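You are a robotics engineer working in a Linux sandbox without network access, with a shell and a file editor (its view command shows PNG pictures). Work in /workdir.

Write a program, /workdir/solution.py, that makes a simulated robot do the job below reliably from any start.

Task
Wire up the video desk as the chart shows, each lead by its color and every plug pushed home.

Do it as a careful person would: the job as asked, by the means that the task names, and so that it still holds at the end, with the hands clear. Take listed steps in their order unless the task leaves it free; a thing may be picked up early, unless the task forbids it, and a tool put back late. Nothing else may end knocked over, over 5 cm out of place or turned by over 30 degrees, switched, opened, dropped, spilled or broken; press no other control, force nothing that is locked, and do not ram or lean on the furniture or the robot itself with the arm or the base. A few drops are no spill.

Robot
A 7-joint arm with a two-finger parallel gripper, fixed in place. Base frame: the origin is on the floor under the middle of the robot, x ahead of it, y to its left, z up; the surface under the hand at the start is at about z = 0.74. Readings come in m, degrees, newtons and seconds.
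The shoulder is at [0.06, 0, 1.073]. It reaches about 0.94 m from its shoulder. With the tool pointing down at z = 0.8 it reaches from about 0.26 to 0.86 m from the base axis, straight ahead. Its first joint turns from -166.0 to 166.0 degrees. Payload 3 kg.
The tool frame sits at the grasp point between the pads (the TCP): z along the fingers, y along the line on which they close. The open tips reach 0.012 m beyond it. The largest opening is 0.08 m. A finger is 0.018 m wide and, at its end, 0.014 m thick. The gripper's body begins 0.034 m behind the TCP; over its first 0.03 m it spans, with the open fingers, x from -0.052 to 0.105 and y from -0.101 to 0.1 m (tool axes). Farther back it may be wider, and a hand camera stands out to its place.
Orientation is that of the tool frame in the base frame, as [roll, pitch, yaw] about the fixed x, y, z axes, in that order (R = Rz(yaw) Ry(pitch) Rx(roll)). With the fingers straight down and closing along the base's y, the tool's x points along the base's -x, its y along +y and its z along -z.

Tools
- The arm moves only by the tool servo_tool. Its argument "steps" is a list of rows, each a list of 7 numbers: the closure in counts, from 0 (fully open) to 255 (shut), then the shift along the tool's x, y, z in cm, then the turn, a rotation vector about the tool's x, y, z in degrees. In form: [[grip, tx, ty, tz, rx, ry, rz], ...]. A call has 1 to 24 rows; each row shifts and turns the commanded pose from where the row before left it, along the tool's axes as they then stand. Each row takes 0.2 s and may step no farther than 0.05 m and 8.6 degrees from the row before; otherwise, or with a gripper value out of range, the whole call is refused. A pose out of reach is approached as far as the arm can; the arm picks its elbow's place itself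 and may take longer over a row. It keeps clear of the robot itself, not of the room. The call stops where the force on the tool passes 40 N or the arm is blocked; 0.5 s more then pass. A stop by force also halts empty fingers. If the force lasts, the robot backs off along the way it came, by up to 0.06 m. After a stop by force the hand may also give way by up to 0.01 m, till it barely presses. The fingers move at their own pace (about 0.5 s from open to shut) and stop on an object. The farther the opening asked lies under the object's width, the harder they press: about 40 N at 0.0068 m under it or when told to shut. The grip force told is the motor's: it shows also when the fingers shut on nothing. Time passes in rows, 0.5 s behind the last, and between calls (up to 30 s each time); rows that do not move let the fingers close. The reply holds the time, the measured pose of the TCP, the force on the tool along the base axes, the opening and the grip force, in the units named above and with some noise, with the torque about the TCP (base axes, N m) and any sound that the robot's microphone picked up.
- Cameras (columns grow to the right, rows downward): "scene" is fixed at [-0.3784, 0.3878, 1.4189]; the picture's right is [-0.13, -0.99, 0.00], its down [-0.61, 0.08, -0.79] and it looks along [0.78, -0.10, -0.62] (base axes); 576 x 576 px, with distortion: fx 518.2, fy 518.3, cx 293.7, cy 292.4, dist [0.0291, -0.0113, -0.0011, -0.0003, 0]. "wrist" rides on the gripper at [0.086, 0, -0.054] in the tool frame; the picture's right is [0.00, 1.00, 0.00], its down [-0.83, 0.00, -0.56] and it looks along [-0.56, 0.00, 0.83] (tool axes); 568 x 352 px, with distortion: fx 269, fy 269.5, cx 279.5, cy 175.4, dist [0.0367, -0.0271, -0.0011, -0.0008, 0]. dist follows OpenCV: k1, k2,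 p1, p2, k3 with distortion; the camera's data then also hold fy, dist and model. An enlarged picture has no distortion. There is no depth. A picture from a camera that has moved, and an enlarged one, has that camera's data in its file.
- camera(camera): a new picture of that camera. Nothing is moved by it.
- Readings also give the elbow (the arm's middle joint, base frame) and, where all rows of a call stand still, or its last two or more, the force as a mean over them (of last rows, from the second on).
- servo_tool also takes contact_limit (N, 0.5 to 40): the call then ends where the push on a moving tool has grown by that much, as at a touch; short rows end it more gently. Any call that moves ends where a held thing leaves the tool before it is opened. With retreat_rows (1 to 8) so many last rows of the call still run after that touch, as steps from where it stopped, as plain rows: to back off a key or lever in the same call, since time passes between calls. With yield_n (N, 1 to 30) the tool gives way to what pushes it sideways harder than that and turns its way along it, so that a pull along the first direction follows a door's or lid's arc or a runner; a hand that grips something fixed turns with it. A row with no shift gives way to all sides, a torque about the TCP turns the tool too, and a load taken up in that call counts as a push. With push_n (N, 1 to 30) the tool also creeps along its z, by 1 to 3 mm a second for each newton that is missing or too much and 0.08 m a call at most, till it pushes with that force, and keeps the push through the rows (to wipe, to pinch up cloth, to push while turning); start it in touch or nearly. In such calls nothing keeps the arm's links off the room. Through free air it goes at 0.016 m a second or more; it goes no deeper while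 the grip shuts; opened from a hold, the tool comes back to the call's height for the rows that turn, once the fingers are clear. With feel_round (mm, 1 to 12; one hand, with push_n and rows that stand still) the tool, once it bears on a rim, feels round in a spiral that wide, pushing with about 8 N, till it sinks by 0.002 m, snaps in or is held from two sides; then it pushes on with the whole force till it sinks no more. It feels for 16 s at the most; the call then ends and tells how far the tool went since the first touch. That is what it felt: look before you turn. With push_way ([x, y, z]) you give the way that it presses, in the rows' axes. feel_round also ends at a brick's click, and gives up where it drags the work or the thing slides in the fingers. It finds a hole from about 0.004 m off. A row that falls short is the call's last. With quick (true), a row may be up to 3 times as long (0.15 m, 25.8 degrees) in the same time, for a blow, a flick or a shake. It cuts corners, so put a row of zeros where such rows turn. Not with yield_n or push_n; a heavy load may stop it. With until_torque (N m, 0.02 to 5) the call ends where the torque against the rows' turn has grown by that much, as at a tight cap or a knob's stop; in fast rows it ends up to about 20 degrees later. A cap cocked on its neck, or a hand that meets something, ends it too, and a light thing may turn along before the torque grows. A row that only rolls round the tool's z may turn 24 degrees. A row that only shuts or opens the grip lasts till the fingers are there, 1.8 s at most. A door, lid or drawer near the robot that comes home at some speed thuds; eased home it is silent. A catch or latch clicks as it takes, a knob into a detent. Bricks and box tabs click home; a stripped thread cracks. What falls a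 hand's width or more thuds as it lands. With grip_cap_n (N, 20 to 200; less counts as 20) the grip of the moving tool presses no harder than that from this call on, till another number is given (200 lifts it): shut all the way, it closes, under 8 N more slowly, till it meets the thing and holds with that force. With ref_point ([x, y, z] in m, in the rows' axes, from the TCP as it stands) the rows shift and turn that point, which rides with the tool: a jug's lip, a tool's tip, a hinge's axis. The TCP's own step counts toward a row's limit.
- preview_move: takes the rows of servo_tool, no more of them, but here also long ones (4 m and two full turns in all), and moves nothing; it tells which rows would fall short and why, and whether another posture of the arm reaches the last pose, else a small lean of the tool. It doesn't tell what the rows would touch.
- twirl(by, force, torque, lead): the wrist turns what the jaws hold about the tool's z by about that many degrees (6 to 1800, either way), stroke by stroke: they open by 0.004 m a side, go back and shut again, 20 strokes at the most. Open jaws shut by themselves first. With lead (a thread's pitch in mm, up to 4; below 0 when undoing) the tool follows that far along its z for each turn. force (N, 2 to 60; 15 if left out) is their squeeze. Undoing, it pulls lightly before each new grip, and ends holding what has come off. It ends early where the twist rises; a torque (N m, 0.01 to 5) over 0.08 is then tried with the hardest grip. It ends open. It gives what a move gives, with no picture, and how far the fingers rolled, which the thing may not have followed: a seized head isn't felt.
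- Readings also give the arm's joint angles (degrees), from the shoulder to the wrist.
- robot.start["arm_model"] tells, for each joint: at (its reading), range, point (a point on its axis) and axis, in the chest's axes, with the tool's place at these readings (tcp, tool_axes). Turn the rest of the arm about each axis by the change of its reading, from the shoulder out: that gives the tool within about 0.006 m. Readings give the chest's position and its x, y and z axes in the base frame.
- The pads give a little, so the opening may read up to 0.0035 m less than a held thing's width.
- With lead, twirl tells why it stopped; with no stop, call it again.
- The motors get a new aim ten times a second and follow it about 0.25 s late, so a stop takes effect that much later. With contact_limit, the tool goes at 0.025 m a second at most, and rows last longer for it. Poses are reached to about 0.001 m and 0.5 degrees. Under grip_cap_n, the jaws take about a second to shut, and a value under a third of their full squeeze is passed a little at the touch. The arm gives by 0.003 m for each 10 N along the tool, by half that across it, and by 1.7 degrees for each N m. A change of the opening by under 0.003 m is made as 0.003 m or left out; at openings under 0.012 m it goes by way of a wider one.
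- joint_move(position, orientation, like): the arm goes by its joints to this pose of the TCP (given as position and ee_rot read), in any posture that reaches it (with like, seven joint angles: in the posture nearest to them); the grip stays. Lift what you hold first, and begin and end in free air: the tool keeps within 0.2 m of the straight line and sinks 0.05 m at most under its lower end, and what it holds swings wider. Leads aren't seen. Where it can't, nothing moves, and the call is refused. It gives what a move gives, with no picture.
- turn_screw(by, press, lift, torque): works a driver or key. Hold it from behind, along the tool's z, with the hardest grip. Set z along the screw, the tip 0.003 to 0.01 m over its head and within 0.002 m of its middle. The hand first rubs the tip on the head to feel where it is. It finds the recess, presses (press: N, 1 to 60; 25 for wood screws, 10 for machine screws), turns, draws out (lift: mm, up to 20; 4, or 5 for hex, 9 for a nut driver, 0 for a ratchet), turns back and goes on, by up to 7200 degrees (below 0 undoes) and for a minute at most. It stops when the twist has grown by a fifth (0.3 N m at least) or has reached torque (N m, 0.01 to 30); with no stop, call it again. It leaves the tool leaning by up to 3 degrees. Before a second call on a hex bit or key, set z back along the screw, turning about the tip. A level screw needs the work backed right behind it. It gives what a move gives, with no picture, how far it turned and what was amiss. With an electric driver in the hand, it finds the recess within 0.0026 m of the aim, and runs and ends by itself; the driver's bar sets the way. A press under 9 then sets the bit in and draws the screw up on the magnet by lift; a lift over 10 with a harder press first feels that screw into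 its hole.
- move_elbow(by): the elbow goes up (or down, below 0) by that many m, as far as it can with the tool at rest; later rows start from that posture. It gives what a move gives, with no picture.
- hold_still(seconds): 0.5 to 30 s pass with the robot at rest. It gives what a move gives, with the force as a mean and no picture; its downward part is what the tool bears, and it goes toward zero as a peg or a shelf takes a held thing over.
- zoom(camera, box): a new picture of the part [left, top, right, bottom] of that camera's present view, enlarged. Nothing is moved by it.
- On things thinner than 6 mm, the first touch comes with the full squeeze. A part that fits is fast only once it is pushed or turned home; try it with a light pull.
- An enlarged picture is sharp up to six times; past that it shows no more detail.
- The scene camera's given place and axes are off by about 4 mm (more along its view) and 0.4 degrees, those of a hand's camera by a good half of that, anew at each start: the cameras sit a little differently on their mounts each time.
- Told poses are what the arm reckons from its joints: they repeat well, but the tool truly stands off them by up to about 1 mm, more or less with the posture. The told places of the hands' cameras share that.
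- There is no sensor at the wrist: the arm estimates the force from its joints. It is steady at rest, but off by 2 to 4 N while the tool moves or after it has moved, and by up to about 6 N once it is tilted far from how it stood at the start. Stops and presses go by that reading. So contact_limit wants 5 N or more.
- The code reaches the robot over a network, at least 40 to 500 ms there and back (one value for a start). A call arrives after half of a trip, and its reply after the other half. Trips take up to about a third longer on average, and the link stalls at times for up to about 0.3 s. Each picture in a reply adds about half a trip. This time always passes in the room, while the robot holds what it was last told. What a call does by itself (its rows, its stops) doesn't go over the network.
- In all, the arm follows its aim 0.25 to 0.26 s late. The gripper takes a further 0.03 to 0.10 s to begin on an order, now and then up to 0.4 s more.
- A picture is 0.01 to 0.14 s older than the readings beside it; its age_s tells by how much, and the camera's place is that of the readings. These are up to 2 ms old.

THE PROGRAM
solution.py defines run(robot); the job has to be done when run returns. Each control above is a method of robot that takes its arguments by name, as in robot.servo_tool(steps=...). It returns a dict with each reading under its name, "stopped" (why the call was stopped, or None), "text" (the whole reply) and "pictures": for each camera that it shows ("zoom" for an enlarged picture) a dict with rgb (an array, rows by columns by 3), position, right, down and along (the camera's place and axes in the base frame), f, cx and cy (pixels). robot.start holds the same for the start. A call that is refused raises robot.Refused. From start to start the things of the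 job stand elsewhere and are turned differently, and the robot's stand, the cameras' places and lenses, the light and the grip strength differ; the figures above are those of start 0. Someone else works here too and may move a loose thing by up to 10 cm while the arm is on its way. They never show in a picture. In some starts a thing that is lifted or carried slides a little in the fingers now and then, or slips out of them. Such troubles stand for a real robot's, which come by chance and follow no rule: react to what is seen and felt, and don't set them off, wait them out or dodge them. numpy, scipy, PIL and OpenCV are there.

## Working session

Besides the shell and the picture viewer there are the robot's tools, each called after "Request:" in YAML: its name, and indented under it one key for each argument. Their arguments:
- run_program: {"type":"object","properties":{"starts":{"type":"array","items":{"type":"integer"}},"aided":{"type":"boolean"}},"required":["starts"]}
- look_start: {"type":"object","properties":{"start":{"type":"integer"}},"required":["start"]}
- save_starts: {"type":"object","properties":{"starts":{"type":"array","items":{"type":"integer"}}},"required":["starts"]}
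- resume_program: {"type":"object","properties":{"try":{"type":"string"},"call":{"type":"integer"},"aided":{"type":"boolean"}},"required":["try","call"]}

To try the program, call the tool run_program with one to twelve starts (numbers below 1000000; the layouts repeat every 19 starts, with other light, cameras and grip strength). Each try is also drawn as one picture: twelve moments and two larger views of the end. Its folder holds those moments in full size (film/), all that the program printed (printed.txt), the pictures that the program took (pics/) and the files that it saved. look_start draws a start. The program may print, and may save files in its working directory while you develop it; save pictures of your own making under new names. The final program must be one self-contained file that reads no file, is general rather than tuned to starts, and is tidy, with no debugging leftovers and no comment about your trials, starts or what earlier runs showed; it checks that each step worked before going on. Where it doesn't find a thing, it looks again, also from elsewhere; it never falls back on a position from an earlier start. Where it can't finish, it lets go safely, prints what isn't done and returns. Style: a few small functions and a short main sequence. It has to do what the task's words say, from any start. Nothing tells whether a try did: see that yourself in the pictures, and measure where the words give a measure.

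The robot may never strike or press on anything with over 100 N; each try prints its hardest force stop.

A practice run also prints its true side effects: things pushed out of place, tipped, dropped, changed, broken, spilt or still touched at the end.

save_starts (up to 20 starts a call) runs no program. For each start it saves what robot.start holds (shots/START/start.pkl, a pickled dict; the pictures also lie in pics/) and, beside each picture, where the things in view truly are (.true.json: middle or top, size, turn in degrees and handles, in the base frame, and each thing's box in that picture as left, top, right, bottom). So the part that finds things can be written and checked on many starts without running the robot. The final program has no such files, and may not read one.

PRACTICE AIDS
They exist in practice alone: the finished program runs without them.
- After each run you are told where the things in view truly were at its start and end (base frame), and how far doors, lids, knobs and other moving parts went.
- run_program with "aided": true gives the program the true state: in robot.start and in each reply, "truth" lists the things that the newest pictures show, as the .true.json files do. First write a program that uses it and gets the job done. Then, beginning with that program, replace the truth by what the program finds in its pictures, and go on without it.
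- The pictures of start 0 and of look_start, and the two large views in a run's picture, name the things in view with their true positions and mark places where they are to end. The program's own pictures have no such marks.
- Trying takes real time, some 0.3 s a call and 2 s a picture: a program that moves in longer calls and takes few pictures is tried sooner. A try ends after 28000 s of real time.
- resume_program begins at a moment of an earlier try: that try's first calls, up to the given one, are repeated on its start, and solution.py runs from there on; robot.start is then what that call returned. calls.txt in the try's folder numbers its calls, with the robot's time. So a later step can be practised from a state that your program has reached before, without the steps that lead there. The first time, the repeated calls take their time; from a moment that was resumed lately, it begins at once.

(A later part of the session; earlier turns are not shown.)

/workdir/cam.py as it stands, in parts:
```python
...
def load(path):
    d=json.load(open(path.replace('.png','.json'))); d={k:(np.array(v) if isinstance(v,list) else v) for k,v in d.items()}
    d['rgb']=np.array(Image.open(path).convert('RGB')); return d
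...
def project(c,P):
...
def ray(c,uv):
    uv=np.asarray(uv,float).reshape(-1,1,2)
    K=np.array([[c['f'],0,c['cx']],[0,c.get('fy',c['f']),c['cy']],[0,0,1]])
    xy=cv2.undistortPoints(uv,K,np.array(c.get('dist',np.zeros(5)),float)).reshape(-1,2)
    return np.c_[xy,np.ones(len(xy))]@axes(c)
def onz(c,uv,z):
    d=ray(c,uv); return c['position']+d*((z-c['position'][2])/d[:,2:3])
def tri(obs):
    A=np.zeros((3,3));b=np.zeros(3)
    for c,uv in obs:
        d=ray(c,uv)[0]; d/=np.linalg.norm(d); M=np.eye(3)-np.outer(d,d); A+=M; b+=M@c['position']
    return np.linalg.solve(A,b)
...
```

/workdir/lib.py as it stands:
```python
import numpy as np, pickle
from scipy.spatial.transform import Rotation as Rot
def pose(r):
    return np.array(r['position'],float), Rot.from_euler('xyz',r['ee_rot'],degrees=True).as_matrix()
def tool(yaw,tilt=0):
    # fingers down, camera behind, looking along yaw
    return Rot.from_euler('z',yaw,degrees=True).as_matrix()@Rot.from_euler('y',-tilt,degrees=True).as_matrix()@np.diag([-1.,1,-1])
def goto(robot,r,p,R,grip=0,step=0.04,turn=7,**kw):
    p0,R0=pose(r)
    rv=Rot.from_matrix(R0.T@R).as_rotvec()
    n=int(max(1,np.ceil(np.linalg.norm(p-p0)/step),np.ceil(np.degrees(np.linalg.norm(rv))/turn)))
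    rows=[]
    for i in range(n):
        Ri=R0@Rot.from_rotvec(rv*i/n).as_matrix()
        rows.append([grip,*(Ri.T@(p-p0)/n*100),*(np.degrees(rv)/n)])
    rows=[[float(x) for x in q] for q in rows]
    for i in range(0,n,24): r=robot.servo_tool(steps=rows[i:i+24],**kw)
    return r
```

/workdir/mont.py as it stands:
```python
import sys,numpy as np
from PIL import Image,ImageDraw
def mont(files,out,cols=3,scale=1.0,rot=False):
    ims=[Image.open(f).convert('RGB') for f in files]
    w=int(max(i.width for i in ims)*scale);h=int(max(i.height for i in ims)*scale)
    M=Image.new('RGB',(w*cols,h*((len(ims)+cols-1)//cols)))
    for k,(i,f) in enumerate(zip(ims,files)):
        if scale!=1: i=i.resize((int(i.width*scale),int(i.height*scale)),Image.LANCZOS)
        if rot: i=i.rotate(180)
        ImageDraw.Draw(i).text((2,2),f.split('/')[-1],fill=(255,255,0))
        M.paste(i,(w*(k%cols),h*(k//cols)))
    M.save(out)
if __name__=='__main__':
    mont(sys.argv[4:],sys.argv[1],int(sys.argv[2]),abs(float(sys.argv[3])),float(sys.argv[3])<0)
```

View /workdir/tmp/a.png

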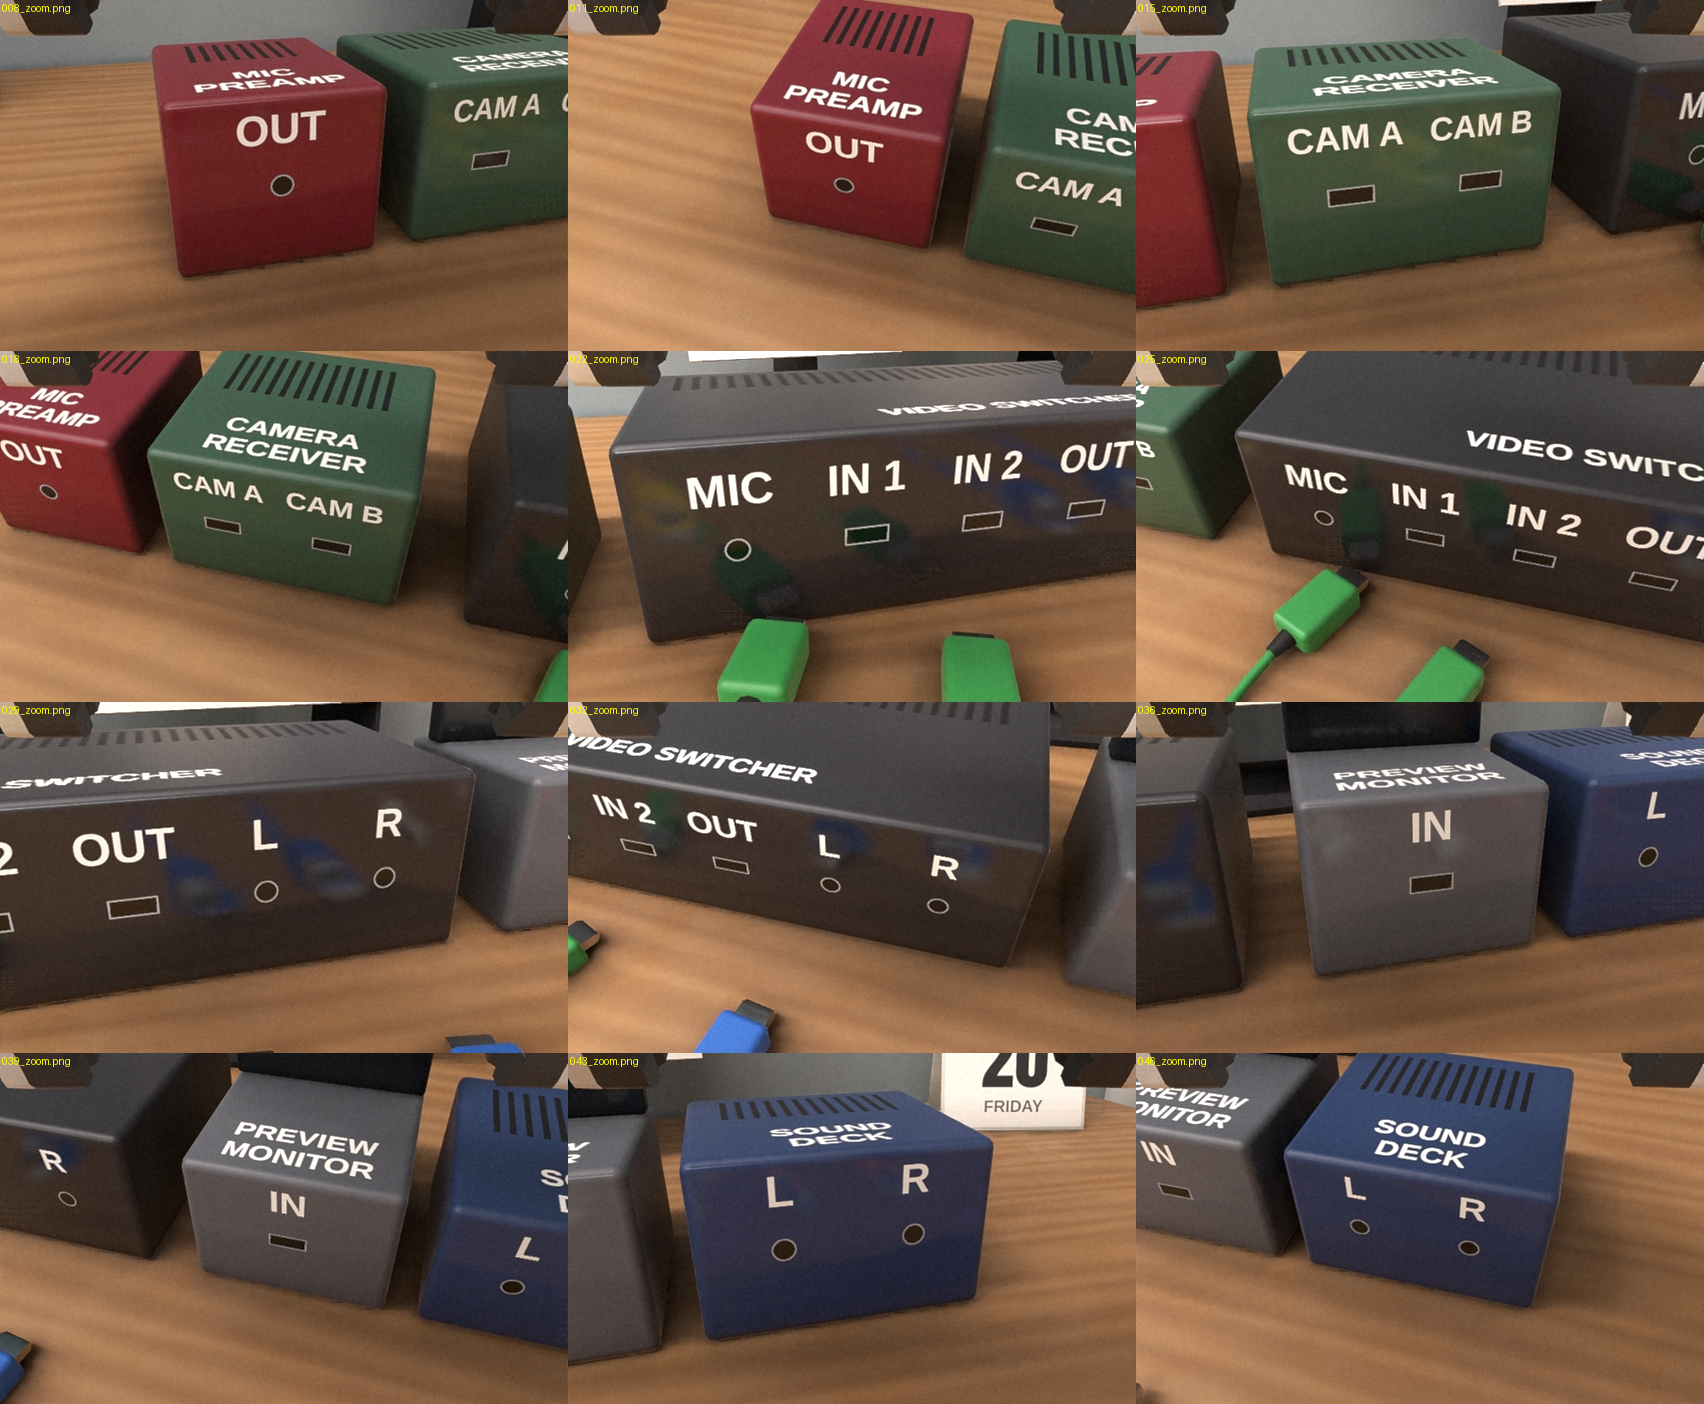

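View /workdir/tmp/b.png

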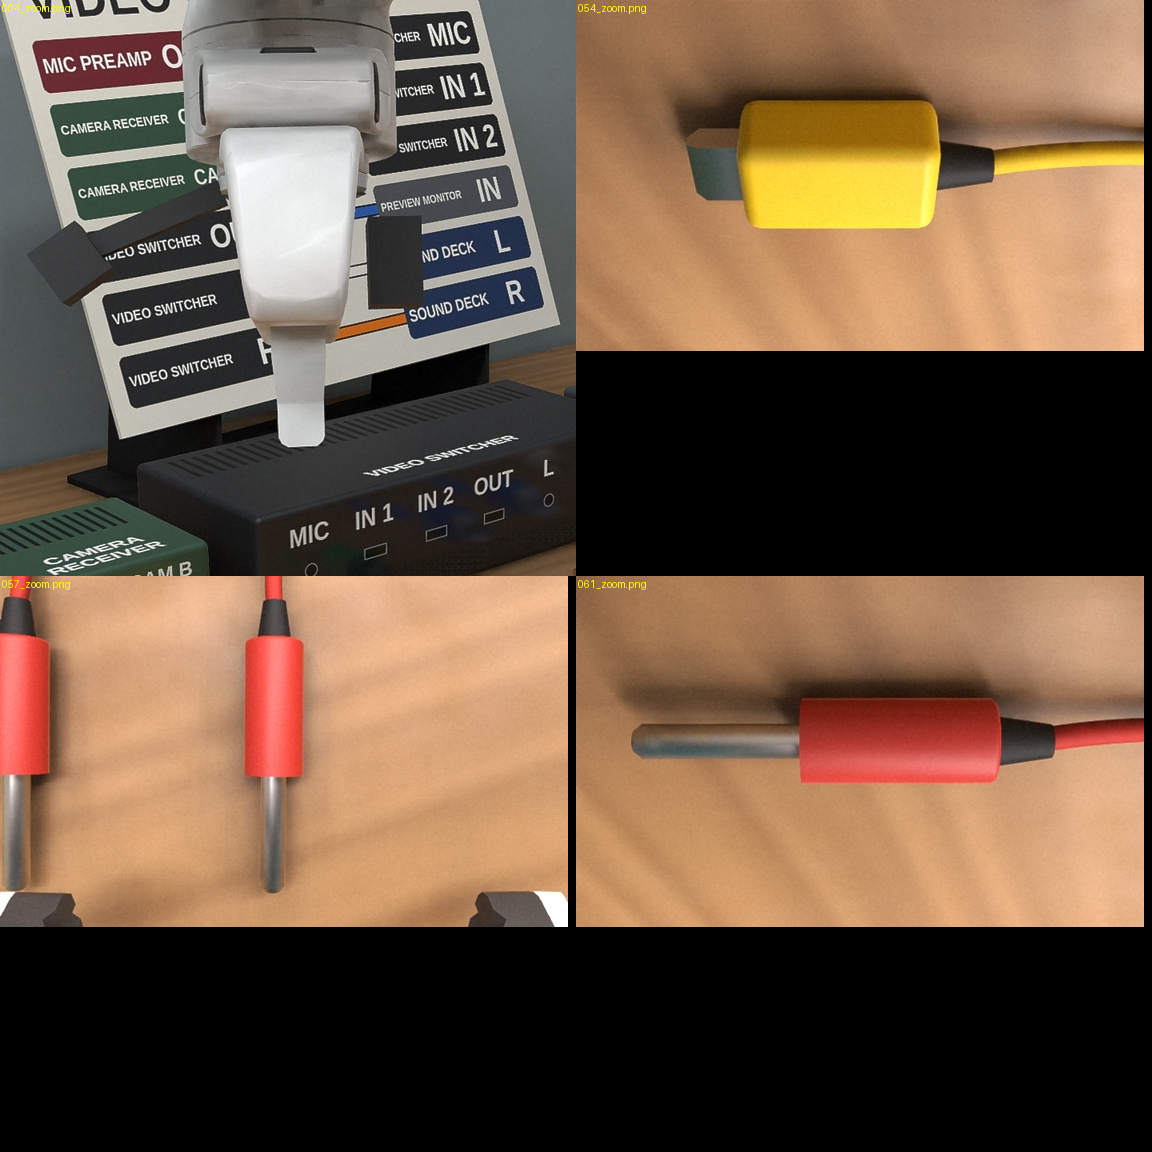

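```bash
cd /workdir; cat > tmp/m1.py <<'EOF'
import sys; sys.path.insert(0,'.')
from cam import *
from scipy.optimize import least_squares
from scipy.spatial.transform import Rotation as Rot
O={8:dict(p=(282,185),A=(490,160),pTL=(163,106),pTR=(387,88),pBL=(181,277),pBR=(373,246),pKL=(151,46),pKR=(308,36)),
11:dict(p=(276,185),A=(485,227),pTL=(182,102),pTR=(374,138),pBL=(200,214),pBR=(362,249)),
15:dict(A=(215,196),B=(344,181),rTL=(111,112),rTR=(426,88),rBL=(136,288),rBR=(406,246),rKL=(117,48),rKR=(340,36)),
18:dict(p=(48,141),A=(222,174),B=(331,196),rTL=(147,100),rTR=(421,138),rBL=(175,210),rBR=(394,253)),
22:dict(M=(169,199),I1=(299,184),I2=(414,171),O=(518,158),sTL=(41,103),sBL=(81,292)),
25:dict(M=(188,167),I1=(289,186),I2=(398,207),O=(517,230),sTL=(99,82),sBL=(137,200)),
29:dict(O=(133,206),L=(266,189),R=(384,175),sTR=(476,66),sBR=(448,239)),
32:dict(I2=(70,145),O=(163,163),L=(262,183),R=(370,204),sTR=(480,146),sBR=(436,266)),
36:dict(m=(295,181),dL=(512,155),mTL=(157,104),mTR=(413,84),mBL=(179,275),mBR=(397,242),scL=(151,50),scR=(346,40)),
39:dict(R=(67,146),m=(287,189),dL=(512,234),mTL=(182,106),mTR=(406,141),mBL=(201,216),mBR=(385,255),scL=(242,17),scR=(422,44)),
43:dict(dL=(216,196),dR=(345,181),dTL=(111,112),dTR=(426,88),dBL=(138,288),dBR=(407,246)),
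46:dict(m=(39,138),dL=(224,173),dR=(333,195),dTL=(147,100),dTR=(423,138),dBL=(175,210),dBR=(396,254))}
C={k:load(f'runs/004_start9/pics/{k:03d}_zoom.png') for k in O}
names=sorted({n for o in O.values() for n in o})
uv=lambda p:(567-p[0],350-p[1])
X={n:tri([(C[k],uv(o[n])) for k,o in O.items() if n in o]) for n in names if sum(n in o for o in O.values())>1}
for n,x in X.items(): print(n,np.round(x,4), [np.round(project(C[k],x[None])[0]-uv(o[n]),1) for k,o in O.items() if n in o])
print(onz(C[8],uv(O[8]['pKL']),0.80),onz(C[15],uv(O[15]['rKL']),0.80))
s=load('runs/004_start9/pics/004_zoom.png')
R=Rot.from_euler('xyz',[-163.3,0.1,54.7],degrees=True).as_matrix(); p=np.array([0.42,0.12,0.9302])
def tl(uv,y):
    d=ray(s,uv)[0]@R; o=(s['position']-p)@R; return np.round(o+d*(y-o[1])/d[1],4)
for n,uv,y in [('tipL',(277,446),-.05),('tipR',(325,446),-.05),('handbl',(252,322),-.095),('handbr',(345,322),-.095),('handbr2',(341,335),-.05),('handtr',(362,135),-.09),('boxbl',(368,309),-.02),('boxbr',(423,309),-.02),('boxtr',(423,216),-.02),('camlow',(70,305),0),('camleft',(28,263),0),('camtop',(72,221),0),('flange',(396,150),0)]: print(n,tl(uv,y))
EOF
python3 tmp/m1.py
```

```text
A [0.5942 0.1366 0.7747] [array([0.4, 0.8]), array([0.4, 0.3]), array([-0.5, -0. ]), array([-0. , -0.9])]
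B [0.5946 0.0885 0.7743] [array([-0.1, -0.1]), array([0.1, 0.1])]
I1 [ 0.5953 -0.0536  0.7739] [array([0.4, 0.3]), array([-0.2, -0.4])]
I2 [ 0.5944 -0.0995  0.7745] [array([0.1, 1.1]), array([ 0.8, -1.1]), array([-0.6,  0.1])]
L [ 0.594  -0.1915  0.7748] [array([-0.3, -0.3]), array([0.2, 0.3])]
M [ 0.5955 -0.0071  0.7738] [array([-0.2, -0.2]), array([0.1, 0.2])]
O [ 0.5942 -0.1456  0.7747] [array([0.4, 0.6]), array([ 1.3, -1. ]), array([-1.3,  1. ]), array([-0. , -0.1])]
R [ 0.5937 -0.2376  0.7748] [array([-0.7, -0.4]), array([ 0.7, -0.4]), array([-0.3,  0.9])]
dBL [ 0.5965 -0.4031  0.7386] [array([-1.1, -1. ]), array([0.6, 0.9])]
dBR [ 0.5979 -0.513   0.738 ] [array([0.5, 0.4]), array([-0.2, -0.5])]
dL [ 0.5934 -0.4337  0.775 ] [array([0.8, 0.5]), array([-0.4,  0.2]), array([-0.6, -0.2]), array([ 0.4, -0.7])]
dR [ 0.5939 -0.4817  0.7745] [array([-0., -0.]), array([0., 0.])]
dTL [ 0.5956 -0.4032  0.8075] [array([-1. , -0.8]), array([0.6, 0.7])]
dTR [ 0.5991 -0.5126  0.8071] [array([2.6, 2.4]), array([-1.6, -3.2])]
m [ 0.5935 -0.3426  0.7748] [array([ 0.1, -0.1]), array([-0.2, -0.1]), array([0.1, 0.1])]
mBL [ 0.5963 -0.2981  0.7396] [array([0.2, 0.2]), array([-0.1, -0.2])]
mBR [ 0.5975 -0.3887  0.7383] [array([0.6, 0.5]), array([-0.3, -0.6])]
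mTL [ 0.5984 -0.2973  0.8062] [array([-0.2, -0.2]), array([0.1, 0.2])]
mTR [ 0.5978 -0.3871  0.8073] [array([2.7, 2.4]), array([-1.6, -3.2])]
p [0.5944 0.2226 0.7746] [array([-0.2,  0.2]), array([ 0.5, -0.1]), array([-0.3, -0.1])]
pBL [0.5965 0.262  0.7402] [array([0.7, 0.6]), array([-0.4, -0.6])]
pBR [0.5983 0.1822 0.7385] [array([-0.6, -0.5]), array([0.3, 0.7])]
pTL [0.5989 0.2619 0.8069] [array([1.8, 1.6]), array([-1.2, -1.5])]
pTR [0.5958 0.1844 0.8079] [array([2.1, 1.9]), array([-1.3, -2.4])]
rBL [0.5992 0.1677 0.7368] [array([-1.1, -1. ]), array([0.6, 0.9])]
rBR [0.5992 0.057  0.7378] [array([1. , 0.9]), array([-0.5, -1.2])]
rTL [0.5978 0.1672 0.8068] [array([-0.4, -0.4]), array([0.3, 0.3])]
rTR [0.6001 0.0571 0.8072] [array([3. , 2.8]), array([-1.9, -3.7])]
sBL [0.5987 0.0276 0.7381] [array([-0.5, -0.4]), array([0.3, 0.4])]
sBR [ 0.5966 -0.2718  0.7391] [array([0.4, 0.3]), array([-0.2, -0.4])]
sTL [0.5991 0.0278 0.8102] [array([0.8, 0.6]), array([-0.5, -0.5])]
sTR [ 0.5951 -0.2709  0.8141] [array([-0.5, -0.4]), array([0.3, 0.6])]
scL [ 0.6703 -0.2984  0.8081] [array([-1.2, -1. ]), array([0.9, 1.1])]
scR [ 0.6629 -0.387   0.8102] [array([0.9, 0.9]), array([-0.7, -1.2])]
[[0.73143363 0.26188855 0.8       ]] [[0.73537396 0.17004743 0.8       ]]
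tipL [ 0.0063 -0.05    0.0163]
tipR [-0.0124 -0.05    0.0169]
handbl [ 0.0132 -0.095  -0.0298]
handbr [-0.0205 -0.095  -0.0289]
handbr2 [-0.0202 -0.05   -0.0262]
handtr [-0.0293 -0.09   -0.0973]
boxbl [-0.0324 -0.02   -0.0378]
boxbr [-0.0549 -0.02   -0.0372]
boxtr [-0.0561 -0.02   -0.075 ]
camlow [ 0.0894  0.     -0.0438]
camleft [ 0.1057  0.     -0.0614]
camtop [ 0.0872  0.     -0.0782]
flange [-0.0473  0.     -0.1049]
```

```bash
cd /workdir; cat lib.py > solution.py; cat >> solution.py <<'EOF'
def show(tag,r): print(tag,r['t'],r['position'],r['ee_rot'],'F',r['contact_force'],'T',r['torque'],'op',r['opening'],r['grip_force'],r['stopped'],[l for l in r['text'].split('\n') if l.split(':')[0] not in ('t','position','ee_rot','contact_force','torque','opening','grip_force','joint angles','elbow','chest position','chest axes') and not l.startswith('joints allow')])
def cnt(w): return float(255*(1-w/0.08))
def tr(robot,name):
    z=robot.zoom(camera='wrist',box=[140,178,420,352]); print('   ',[(t['name'],t['centre'],t['yaw'],t['tilt']) for t in z['truth'] if name in t['name'] and 'plug' in t['name']])
def exact(robot,r,p,R,g):
    r=goto(robot,r,p,R,g); show('go',r)
    r=robot.servo_tool(steps=[[g,0,0,0,0,0,0]]*2); show('still',r)
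    r=goto(robot,r,p,R,g); show('again',r)
    return r
def run(robot):
    r=robot.start
    for name,c,yaw,L,sy,nose in [('red',[0.419,0.256],-20,0.074,0.2225,0.030),('yellow',[0.498,0.095],-19,0.053,0.1365,0.009)]:
        a=np.array([np.cos(np.radians(yaw)),np.sin(np.radians(yaw)),0])
        back=nose+0.020
        p=np.array([*c,0.7545])+a*(L/2-back); R=tool(yaw,15); g=cnt(0.04)
        r=exact(robot,r,p+[0,0,0.06],R,g); tr(robot,name)
        r=exact(robot,r,p,R,g); tr(robot,name)
        r=robot.servo_tool(steps=[[255,0,0,0,0,0,0]]); show('grip',r); tr(robot,name)
        r=goto(robot,r,p+[0,0,0.05],R,255); show('lift',r); tr(robot,name)
        R=tool(0,15); p=np.array([0.595-back-0.012,sy,0.775+0.007])
        r=exact(robot,r,p,R,255); tr(robot,name)
        robot.zoom(camera='scene',box=[0,260,180,440])
        w=R.T@[1,0,0]
        for i in range(int((nose+0.012)/0.002)+6):
            r=robot.servo_tool(steps=[[255,*map(float,w*0.2),0,0,0],[255,0,0,0,0,0,0],[255,0,0,0,0,0,0]]); show('push',r)
            if r['stopped']: break
        tr(robot,name)
        robot.zoom(camera='scene',box=[0,260,180,440])
        r=robot.servo_tool(steps=[[cnt(0.035),0,0,0,0,0,0]]); show('open',r)
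        p,R=pose(r); r=goto(robot,r,p+[-0.01,0,0.08],R,cnt(0.035)); tr(robot,name)
        robot.zoom(camera='scene',box=[0,260,180,440])
EOF
```

```text
(no output)
```

Request:
run_program:
  starts: [9]
  aided: true

```text
start 9: the program ran to its end; ended at 85 s after 88 calls; force stops 0; side effects: none; picture: runs/005_start9/film.png
truly, at the start (base frame, m): red lead middle [0.291, 0.267, 0.743]; red jack plug middle [0.419, 0.256, 0.747], turned -110.0 degrees; red jack plug middle [0.396, 0.194, 0.747], turned -110.0 degrees; yellow lead middle [0.38, 0.1, 0.743]; yellow video plug middle [0.498, 0.095, 0.747], turned -109.0 degrees; yellow video plug middle [0.477, 0.033, 0.747], turned -109.0 degrees; green lead middle [0.444, -0.009, 0.743]; green video plug middle [0.566, -0.009, 0.747], turned -112.0 degrees; green video plug middle [0.54, -0.07, 0.747], turned -112.0 degrees; blue lead middle [0.404, -0.183, 0.743]; blue video plug middle [0.521, -0.168, 0.747], turned -99.0 degrees; blue video plug middle [0.511, -0.233, 0.747], turned -99.0 degrees; white lead middle [0.352, -0.376, 0.743]; white jack plug middle [0.462, -0.31, 0.747], turned -74.0 degrees; white jack plug middle [0.481, -0.374, 0.747], turned -74.0 degrees; orange lead middle [0.315, -0.47, 0.743]
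truly, at the end (base frame, m): red lead middle [0.437, 0.26, 0.751]; red jack plug middle [0.588, 0.225, 0.776], turned -90.0 degrees; red jack plug middle [0.466, 0.158, 0.76], turned -135.0 degrees; yellow lead middle [0.425, 0.12, 0.75]; yellow video plug middle [0.577, 0.139, 0.776], turned -90.0 degrees; yellow video plug middle [0.477, 0.032, 0.747], turned -109.0 degrees; green lead middle [0.444, -0.009, 0.743]; green video plug middle [0.566, -0.009, 0.747], turned -112.0 degrees; green video plug middle [0.54, -0.07, 0.747], turned -112.0 degrees; blue lead middle [0.404, -0.183, 0.743]; blue video plug middle [0.521, -0.168, 0.747], turned -99.0 degrees; blue video plug middle [0.511, -0.233, 0.747], turned -99.0 degrees; white lead middle [0.352, -0.376, 0.743]; white jack plug middle [0.462, -0.31, 0.747], turned -74.0 degrees; white jack plug middle [0.481, -0.374, 0.747], turned -74.0 degrees; orange lead middle [0.315, -0.47, 0.743]
0.18] op 0.0204 33.0 None ['mean force: [-0.77, -0.79, -1.11]']
push 66.8 [0.5618, 0.1368, 0.7823] [180.0, 14.9, -179.7] F [-1.1, -1.9, -1.1] T [0.3, 0.16, 0.15] op 0.0204 32.9 None ['mean force: [-1.16, -1.81, -1.3]']
push 68.0 [0.5635, 0.1367, 0.7824] [180.0, 14.9, -179.7] F [-1.5, -1.5, -0.4] T [0.21, 0.17, 0.14] op 0.0204 33.1 None ['mean force: [-1.39, -1.56, -0.56]']
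push 69.2 [0.5652, 0.1369, 0.7828] [180.0, 14.9, -179.7] F [-2.0, -1.4, -0.4] T [0.34, 0.16, 0.27] op 0.0204 33.0 None ['mean force: [-2.05, -1.79, -0.21]']
push 70.4 [0.5656, 0.1372, 0.7828] [-180.0, 14.9, -179.6] F [-7.0, -0.6, 2.0] T [0.37, 0.08, 0.31] op 0.0204 32.6 None ['mean force: [-6.88, -0.85, 1.93]']
push 71.6 [0.5672, 0.1379, 0.7826] [-180.0, 14.9, -179.6] F [-7.4, -1.4, 2.1] T [0.47, 0.02, 0.38] op 0.0204 33.1 None ['mean force: [-7.35, -1.43, 1.94]']
push 72.8 [0.5687, 0.1379, 0.7828] [-180.0, 14.9, -179.5] F [-8.1, -0.9, 2.1] T [0.35, 0.09, 0.35] op 0.0204 33.1 None ['mean force: [-8.2, -0.99, 2.15]']
push 74.1 [0.5692, 0.1379, 0.7828] [-180.0, 14.8, -179.5] F [-11.7, -0.4, 3.2] T [0.36, 0.06, 0.32] op 0.0204 32.8 None ['mean force: [-11.52, -0.63, 3.1]']
push 75.3 [0.5717, 0.1378, 0.7826] [-180.0, 14.8, -179.4] F [-11.8, 2.2, 3.8] T [0.3, 0.01, 0.27] op 0.0204 32.6 None ['mean force: [-11.69, 2.02, 3.74]']
push 76.5 [0.5734, 0.1379, 0.7828] [-180.0, 14.8, -179.4] F [-11.5, 2.2, 4.3] T [0.27, -0.06, 0.3] op 0.0204 33.7 None ['mean force: [-11.63, 2.15, 4.32]', 'heard: snap']
push 77.7 [0.5735, 0.138, 0.7828] [-180.0, 14.8, -179.6] F [-18.2, 0.6, 6.0] T [0.23, -0.1, 0.17] op 0.0204 33.4 None ['mean force: [-18.27, 0.3, 6.0]']
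push 78.9 [0.5735, 0.138, 0.7828] [180.0, 14.7, -179.6] F [-24.6, 0.7, 7.0] T [0.27, -0.13, 0.14] op 0.0204 32.7 None ['mean force: [-24.71, 0.7, 7.15]']
push 80.1 [0.5736, 0.1381, 0.7827] [-179.9, 14.6, -179.7] F [-28.3, -0.1, 7.6] T [0.23, -0.11, 0.05] op 0.0204 33.2 None ['mean force: [-28.37, -0.08, 7.86]']
push 81.3 [0.5737, 0.1382, 0.7827] [-179.9, 14.3, -179.7] F [-33.5, 0.9, 7.4] T [0.24, 0.01, 0.0] op 0.0204 33.0 None ['mean force: [-33.33, 0.62, 7.36]']
    [('yellow video plug', [0.577, 0.139, 0.776], -90.0, 90), ('yellow video plug', [0.477, 0.032, 0.747], -109.0, 90)]
open 83.5 [0.5737, 0.1382, 0.7826] [-179.9, 14.3, -179.7] F [-0.9, -2.6, 0.0] T [0.29, 0.02, 0.19] op 0.0354 0.1 None ['mean force: [-0.68, -2.48, -0.21]']
    [('yellow video plug', [0.577, 0.139, 0.776], -90.0, 90), ('yellow video plug', [0.477, 0.032, 0.747], -109.0, 90)]
```

```bash
cd /workdir; cat runs/005_start9/printed.txt | cut -c1-260; ls runs/005_start9/pics/*.png | wc -l
```

```text
go 2.0 [0.4071, 0.2606, 0.8144] [179.9, 15.1, 160.0] F [0.5, -0.8, -1.0] T [0.11, 0.19, 0.11] op 0.0399 0.1 None []
still 3.0 [0.4072, 0.2603, 0.8145] [179.9, 15.0, 160.1] F [0.3, -1.4, -0.4] T [0.17, 0.18, 0.14] op 0.0399 0.1 None ['mean force: [0.35, -1.44, -0.47]']
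again 3.8 [0.4072, 0.2603, 0.8145] [179.9, 15.0, 160.1] F [0.4, -1.4, -0.4] T [0.17, 0.17, 0.12] op 0.0399 0.0 None []
    [('red jack plug', [0.419, 0.256, 0.747], -110.0, 90), ('red jack plug', [0.396, 0.194, 0.747], -110.0, 90)]
go 5.0 [0.4062, 0.2604, 0.7547] [-179.8, 14.8, 159.6] F [-0.1, -0.8, -0.9] T [0.28, 0.04, 0.18] op 0.0399 0.1 None []
still 6.0 [0.4057, 0.2606, 0.7545] [-179.8, 14.9, 159.7] F [0.3, -1.5, -0.9] T [0.34, 0.09, 0.18] op 0.0399 0.1 None ['mean force: [0.26, -1.41, -0.92]']
again 6.8 [0.407, 0.2607, 0.7544] [179.7, 15.0, 160.1] F [0.0, -1.8, -1.1] T [0.3, 0.05, 0.11] op 0.0399 0.1 None []
    [('red jack plug', [0.419, 0.256, 0.747], -110.0, 90), ('red jack plug', [0.396, 0.194, 0.747], -110.0, 90)]
grip 8.0 [0.407, 0.2607, 0.7544] [179.7, 15.0, 160.1] F [-0.1, -1.6, -1.3] T [0.3, 0.04, 0.08] op 0.0135 32.6 None ['mean force: [0.01, -1.58, -1.08]']
    [('red jack plug', [0.419, 0.257, 0.748], -110.0, 90), ('red jack plug', [0.396, 0.194, 0.747], -110.0, 90)]
lift 9.1 [0.4065, 0.2601, 0.8043] [-179.8, 14.9, 160.2] F [0.7, -1.6, 0.1] T [0.36, 0.25, 0.17] op 0.0135 33.2 None []
    [('red jack plug', [0.419, 0.256, 0.797], -110.0, 90), ('red jack plug', [0.396, 0.193, 0.747], -110.0, 90)]
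go 11.2 [0.5338, 0.2222, 0.7825] [-179.7, 15.1, 179.7] F [-0.4, -2.1, -0.7] T [0.26, 0.16, 0.13] op 0.0135 32.4 None []
still 12.2 [0.5335, 0.2224, 0.7824] [-179.7, 15.1, 179.7] F [-0.3, -2.0, -0.7] T [0.23, 0.18, 0.13] op 0.0135 32.8 None ['mean force: [-0.27, -2.1, -0.76]']
again 13.1 [0.5326, 0.2229, 0.7823] [179.5, 15.0, -180.0] F [-0.2, -1.5, -0.3] T [0.32, 0.2, 0.1] op 0.0135 32.7 None []
    [('red jack plug', [0.546, 0.223, 0.775], -90.0, 90), ('red jack plug', [0.423, 0.138, 0.748], -147.0, 91)]
push 14.6 [0.5341, 0.2227, 0.7825] [179.5, 15.1, -180.0] F [-0.2, -1.6, -0.8] T [0.27, 0.11, 0.1] op 0.0135 33.0 None ['mean force: [-0.07, -1.46, -0.73]']
push 15.8 [0.5361, 0.222, 0.7823] [179.5, 15.1, -180.0] F [0.0, -1.3, -1.2] T [0.12, 0.19, 0.1] op 0.0135 33.3 None ['mean force: [0.13, -1.24, -1.13]']
push 17.0 [0.5385, 0.2224, 0.7826] [179.5, 15.1, -180.0] F [-0.6, -1.5, -0.8] T [0.12, 0.1, 0.12] op 0.0135 33.2 None ['mean force: [-0.39, -1.51, -0.69]']
push 18.2 [0.5407, 0.2225, 0.7826] [179.5, 15.1, -180.0] F [0.2, -0.8, -1.4] T [0.05, 0.04, 0.08] op 0.0135 32.8 None ['mean force: [0.07, -0.95, -1.45]']
push 19.4 [0.5421, 0.2229, 0.7823] [179.5, 15.1, -180.0] F [-0.7, -1.1, -1.1] T [0.05, 0.05, 0.06] op 0.0135 33.2 None ['mean force: [-0.71, -1.22, -1.29]']
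push 20.6 [0.5445, 0.2226, 0.7822] [179.5, 15.1, -180.0] F [0.2, -0.2, -0.6] T [-0.07, 0.19, 0.06] op 0.0135 32.8 None ['mean force: [0.2, -0.42, -0.7]']
push 21.8 [0.5464, 0.2228, 0.7821] [179.5, 15.1, -180.0] F [-0.2, -0.7, -0.1] T [0.05, 0.11, 0.14] op 0.0135 33.3 None ['mean force: [-0.07, -0.79, -0.25]']
push 23.0 [0.5477, 0.2236, 0.7826] [179.5, 15.1, -179.8] F [-1.9, 1.0, 0.9] T [0.06, -0.02, 0.26] op 0.0135 32.5 None ['mean force: [-1.61, 0.46, 1.03]']
push 24.2 [0.5503, 0.2237, 0.7827] [179.4, 15.1, -179.6] F [-1.1, 3.1, -1.2] T [0.12, 0.08, 0.37] op 0.0135 32.7 None ['mean force: [-1.39, 3.02, -1.05]']
push 25.4 [0.5515, 0.2234, 0.7828] [179.5, 15.1, -179.6] F [-0.6, 3.4, -0.7] T [0.13, 0.19, 0.32] op 0.0135 32.8 None ['mean force: [-0.62, 3.23, -0.7]']
push 26.6 [0.5538, 0.2238, 0.7827] [179.5, 15.0, -179.6] F [-0.7, 2.3, -0.5] T [0.22, 0.19, 0.26] op 0.0135 33.2 None ['mean force: [-0.58, 2.41, -0.71]']
push 27.9 [0.5552, 0.2238, 0.7826] [179.5, 15.0, -179.6] F [-1.8, 1.8, -0.4] T [0.29, 0.14, 0.25] op 0.0135 33.0 None ['mean force: [-1.76, 1.85, -0.5]']
push 29.1 [0.5572, 0.2236, 0.7825] [179.5, 15.0, -179.6] F [-3.6, 1.9, -0.5] T [0.21, 0.09, 0.23] op 0.0135 33.4 None ['mean force: [-3.65, 1.84, -0.46]']
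push 30.3 [0.5586, 0.2238, 0.7825] [179.5, 15.0, -179.6] F [-4.1, 2.3, -0.8] T [0.19, 0.07, 0.28] op 0.0135 33.0 None ['mean force: [-3.75, 2.25, -0.71]']
push 31.5 [0.5606, 0.224, 0.7825] [179.5, 14.9, -179.6] F [-4.8, 2.8, -0.3] T [0.17, 0.15, 0.26] op 0.0135 33.0 None ['mean force: [-4.83, 2.8, -0.34]']
push 32.7 [0.562, 0.2238, 0.7822] [179.5, 14.9, -179.7] F [-6.1, 3.2, -0.4] T [0.21, 0.16, 0.21] op 0.0135 33.8 None ['mean force: [-6.12, 3.12, -0.38]']
push 33.9 [0.5631, 0.224, 0.7825] [179.5, 14.8, -179.7] F [-8.5, 2.8, 0.0] T [0.18, 0.15, 0.17] op 0.0135 33.1 None ['mean force: [-9.23, 2.76, 0.39]']
push 35.1 [0.5638, 0.224, 0.7827] [179.6, 14.8, -179.7] F [-11.6, 1.7, 1.2] T [0.22, 0.12, 0.14] op 0.0135 33.0 None ['mean force: [-11.51, 1.75, 0.96]']
push 36.3 [0.5653, 0.2241, 0.7825] [179.6, 14.7, -179.8] F [-13.2, 0.1, 2.3] T [0.33, 0.27, 0.14] op 0.0135 32.8 None ['mean force: [-13.39, 0.16, 2.21]']
push 37.5 [0.5666, 0.224, 0.7822] [179.6, 14.7, -179.7] F [-13.8, 1.1, 2.3] T [0.27, 0.32, 0.04] op 0.0135 32.8 None ['mean force: [-13.8, 1.18, 2.24]']
push 38.7 [0.5677, 0.2238, 0.7824] [179.6, 14.6, -179.7] F [-15.4, 2.1, 2.6] T [0.17, 0.41, -0.02] op 0.0135 32.2 None ['mean force: [-15.45, 1.9, 2.61]']
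push 39.9 [0.5701, 0.2241, 0.7824] [179.6, 14.6, -179.7] F [-15.2, 2.2, 3.6] T [0.16, 0.37, -0.05] op 0.0135 33.0 None ['mean force: [-15.29, 2.31, 3.57]']
push 41.1 [0.5721, 0.2241, 0.7825] [179.6, 14.6, -179.7] F [-16.2, 3.0, 4.4] T [0.13, 0.37, -0.01] op 0.0135 33.2 None ['mean force: [-15.87, 2.89, 3.98]']
push 42.3 [0.5744, 0.2241, 0.7824] [179.6, 14.6, -179.7] F [-15.0, 2.5, 3.6] T [0.17, 0.37, -0.05] op 0.0135 33.0 None ['mean force: [-15.2, 2.44, 3.42]', 'heard: snap']
push 43.6 [0.5755, 0.2242, 0.7824] [179.6, 14.5, -179.8] F [-17.5, 1.6, 3.7] T [0.24, 0.38, 0.0] op 0.0135 33.2 None ['mean force: [-17.07, 1.39, 3.82]']
push 44.8 [0.5755, 0.2242, 0.7824] [179.6, 14.5, -179.8] F [-21.5, 0.8, 4.7] T [0.24, 0.34, -0.05] op 0.0135 32.9 None ['mean force: [-21.52, 0.76, 4.72]']
    [('red jack plug', [0.588, 0.225, 0.776], -90.0, 91), ('red jack plug', [0.423, 0.138, 0.748], -147.0, 90)]
open 47.0 [0.5755, 0.2242, 0.7824] [179.6, 14.4, -179.8] F [0.3, -1.6, -0.3] T [0.19, 0.18, 0.01] op 0.0345 0.1 None ['mean force: [0.27, -1.29, -0.18]']
    [('red jack plug', [0.588, 0.225, 0.776], -90.0, 91), ('red jack plug', [0.423, 0.138, 0.748], -147.0, 91)]
go 50.7 [0.4957, 0.0968, 0.8136] [179.5, 15.3, 160.9] F [-0.1, -1.3, -0.5] T [0.24, 0.1, 0.13] op 0.0396 0.1 None []
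still 51.7 [0.4957, 0.0965, 0.8137] [179.7, 15.2, 161.0] F [0.1, -1.6, -0.6] T [0.31, 0.18, 0.1] op 0.0396 0.1 None ['mean force: [0.14, -1.64, -0.71]']
again 52.5 [0.4956, 0.0961, 0.8146] [-179.8, 15.0, 160.6] F [0.3, -1.0, -1.0] T [0.21, 0.17, 0.08] op 0.0396 0.0 None []
    [('yellow video plug', [0.499, 0.095, 0.747], -108.0, 90), ('yellow video plug', [0.477, 0.033, 0.747], -109.0, 90)]
go 53.6 [0.4955, 0.0955, 0.7542] [179.7, 15.1, 161.0] F [-5.2, -2.5, 15.6] T [-0.21, 0.21, 0.02] op 0.0396 1.1 None []
still 55.4 [0.4955, 0.0956, 0.7553] [179.8, 15.1, 161.0] F [0.5, -0.9, -0.2] T [0.16, 0.13, 0.15] op 0.0396 0.0 None ['mean force: [0.0, -0.7, -0.51]']
again 56.2 [0.4953, 0.0951, 0.7542] [-179.8, 14.9, 161.1] F [1.1, -2.6, 1.0] T [0.31, 0.22, 0.18] op 0.0396 0.1 None []
    [('yellow video plug', [0.499, 0.095, 0.747], -108.0, 90), ('yellow video plug', [0.477, 0.033, 0.747], -109.0, 90)]
grip 57.4 [0.4951, 0.0956, 0.7542] [-179.9, 14.9, 161.1] F [1.4, -1.1, 0.1] T [0.21, 0.28, 0.23] op 0.0204 32.5 None ['mean force: [0.95, -0.9, -0.06]']
    [('yellow video plug', [0.499, 0.095, 0.748], -109.0, 90), ('yellow video plug', [0.477, 0.033, 0.747], -109.0, 90)]
lift 58.5 [0.4958, 0.0954, 0.8045] [-179.8, 14.9, 161.2] F [1.1, -2.0, -2.1] T [0.26, 0.4, -0.02] op 0.0204 33.3 None []
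    [('yellow video plug', [0.5, 0.094, 0.798], -109.0, 90), ('yellow video plug', [0.477, 0.033, 0.747], -109.0, 90)]
go 59.9 [0.5547, 0.137, 0.7825] [179.6, 15.2, 179.7] F [-1.4, -1.7, -1.1] T [0.26, 0.1, 0.24] op 0.0204 33.3 None []
still 60.9 [0.5547, 0.1369, 0.7824] [179.6, 15.2, 179.7] F [-1.4, -1.6, -1.3] T [0.27, 0.09, 0.22] op 0.0204 32.6 None ['mean force: [-1.43, -1.69, -1.29]']
again 61.7 [0.5541, 0.1361, 0.7823] [180.0, 14.9, -179.8] F [-0.1, -1.4, -1.5] T [0.27, 0.27, 0.24] op 0.0204 33.3 None []
    [('yellow video plug', [0.558, 0.137, 0.776], -90.0, 90), ('yellow video plug', [0.477, 0.033, 0.747], -109.0, 90)]
push 63.2 [0.5551, 0.1364, 0.7823] [180.0, 14.9, -179.7] F [-0.8, -1.3, -1.6] T [0.32, 0.19, 0.2] op 0.0204 33.7 None ['mean force: [-0.95, -1.32, -1.57]']
push 64.4 [0.5575, 0.1367, 0.7824] [180.0, 14.9, -179.7] F [-0.4, -0.8, -0.7] T [0.25, 0.25, 0.18] op 0.0204 32.6 None ['mean force: [-0.53, -0.96, -0.72]']
push 65.6 [0.5594, 0.1365, 0.7824] [180.0, 14.9, -179.7] F [-0.7, -0.8, -1.1] T [0.22, 0.11, 0.18] op 0.0204 33.0 None ['mean force: [-0.77, -0.79, -1.11]']
push 66.8 [0.5618, 0.1368, 0.7823] [180.0, 14.9, -179.7] F [-1.1, -1.9, -1.1] T [0.3, 0.16, 0.15] op 0.0204 32.9 None ['mean force: [-1.16, -1.81, -1.3]']
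push 68.0 [0.5635, 0.1367, 0.7824] [180.0, 14.9, -179.7] F [-1.5, -1.5, -0.4] T [0.21, 0.17, 0.14] op 0.0204 33.1 None ['mean force: [-1.39, -1.56, -0.56]']
push 69.2 [0.5652, 0.1369, 0.7828] [180.0, 14.9, -179.7] F [-2.0, -1.4, -0.4] T [0.34, 0.16, 0.27] op 0.0204 33.0 None ['mean force: [-2.05, -1.79, -0.21]']
push 70.4 [0.5656, 0.1372, 0.7828] [-180.0, 14.9, -179.6] F [-7.0, -0.6, 2.0] T [0.37, 0.08, 0.31] op 0.0204 32.6 None ['mean force: [-6.88, -0.85, 1.93]']
push 71.6 [0.5672, 0.1379, 0.7826] [-180.0, 14.9, -179.6] F [-7.4, -1.4, 2.1] T [0.47, 0.02, 0.38] op 0.0204 33.1 None ['mean force: [-7.35, -1.43, 1.94]']
push 72.8 [0.5687, 0.1379, 0.7828] [-180.0, 14.9, -179.5] F [-8.1, -0.9, 2.1] T [0.35, 0.09, 0.35] op 0.0204 33.1 None ['mean force: [-8.2, -0.99, 2.15]']
push 74.1 [0.5692, 0.1379, 0.7828] [-180.0, 14.8, -179.5] F [-11.7, -0.4, 3.2] T [0.36, 0.06, 0.32] op 0.0204 32.8 None ['mean force: [-11.52, -0.63, 3.1]']
push 75.3 [0.5717, 0.1378, 0.7826] [-180.0, 14.8, -179.4] F [-11.8, 2.2, 3.8] T [0.3, 0.01, 0.27] op 0.0204 32.6 None ['mean force: [-11.69, 2.02, 3.74]']
push 76.5 [0.5734, 0.1379, 0.7828] [-180.0, 14.8, -179.4] F [-11.5, 2.2, 4.3] T [0.27, -0.06, 0.3] op 0.0204 33.7 None ['mean force: [-11.63, 2.15, 4.32]', 'heard: snap']
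push 77.7 [0.5735, 0.138, 0.7828] [-180.0, 14.8, -179.6] F [-18.2, 0.6, 6.0] T [0.23, -0.1, 0.17] op 0.0204 33.4 None ['mean force: [-18.27, 0.3, 6.0]']
push 78.9 [0.5735, 0.138, 0.7828] [180.0, 14.7, -179.6] F [-24.6, 0.7, 7.0] T [0.27, -0.13, 0.14] op 0.0204 32.7 None ['mean force: [-24.71, 0.7, 7.15]']
push 80.1 [0.5736, 0.1381, 0.7827] [-179.9, 14.6, -179.7] F [-28.3, -0.1, 7.6] T [0.23, -0.11, 0.05] op 0.0204 33.2 None ['mean force: [-28.37, -0.08, 7.86]']
push 81.3 [0.5737, 0.1382, 0.7827] [-179.9, 14.3, -179.7] F [-33.5, 0.9, 7.4] T [0.24, 0.01, 0.0] op 0.0204 33.0 None ['mean force: [-33.33, 0.62, 7.36]']
    [('yellow video plug', [0.577, 0.139, 0.776], -90.0, 90), ('yellow video plug', [0.477, 0.032, 0.747], -109.0, 90)]
open 83.5 [0.5737, 0.1382, 0.7826] [-179.9, 14.3, -179.7] F [-0.9, -2.6, 0.0] T [0.29, 0.02, 0.19] op 0.0354 0.1 None ['mean force: [-0.68, -2.48, -0.21]']
    [('yellow video plug', [0.577, 0.139, 0.776], -90.0, 90), ('yellow video plug', [0.477, 0.032, 0.747], -109.0, 90)]
22
```

```bash
cd /workdir; p=runs/005_start9/pics; ls $p/*zoom.png | xargs -n1 basename | tr '\n' ' '; python3 - <<'EOF'
from mont import mont
import glob
from PIL import Image
f=sorted(glob.glob('runs/005_start9/pics/*zoom.png'))
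mont([x for x in f if Image.open(x).height<400],'tmp/a.png',3,1,True)
mont([x for x in f if Image.open(x).height>400],'tmp/b.png',3,0.9)
EOF
```

```text
004_zoom.png 009_zoom.png 011_zoom.png 013_zoom.png 018_zoom.png 019_zoom.png 051_zoom.png 052_zoom.png 056_zoom.png 057_zoom.png 062_zoom.png 066_zoom.png 068_zoom.png 071_zoom.png 075_zoom.png 076_zoom.png 096_zoom.png 097_zoom.png 101_zoom.png 102_zoom.png 
```

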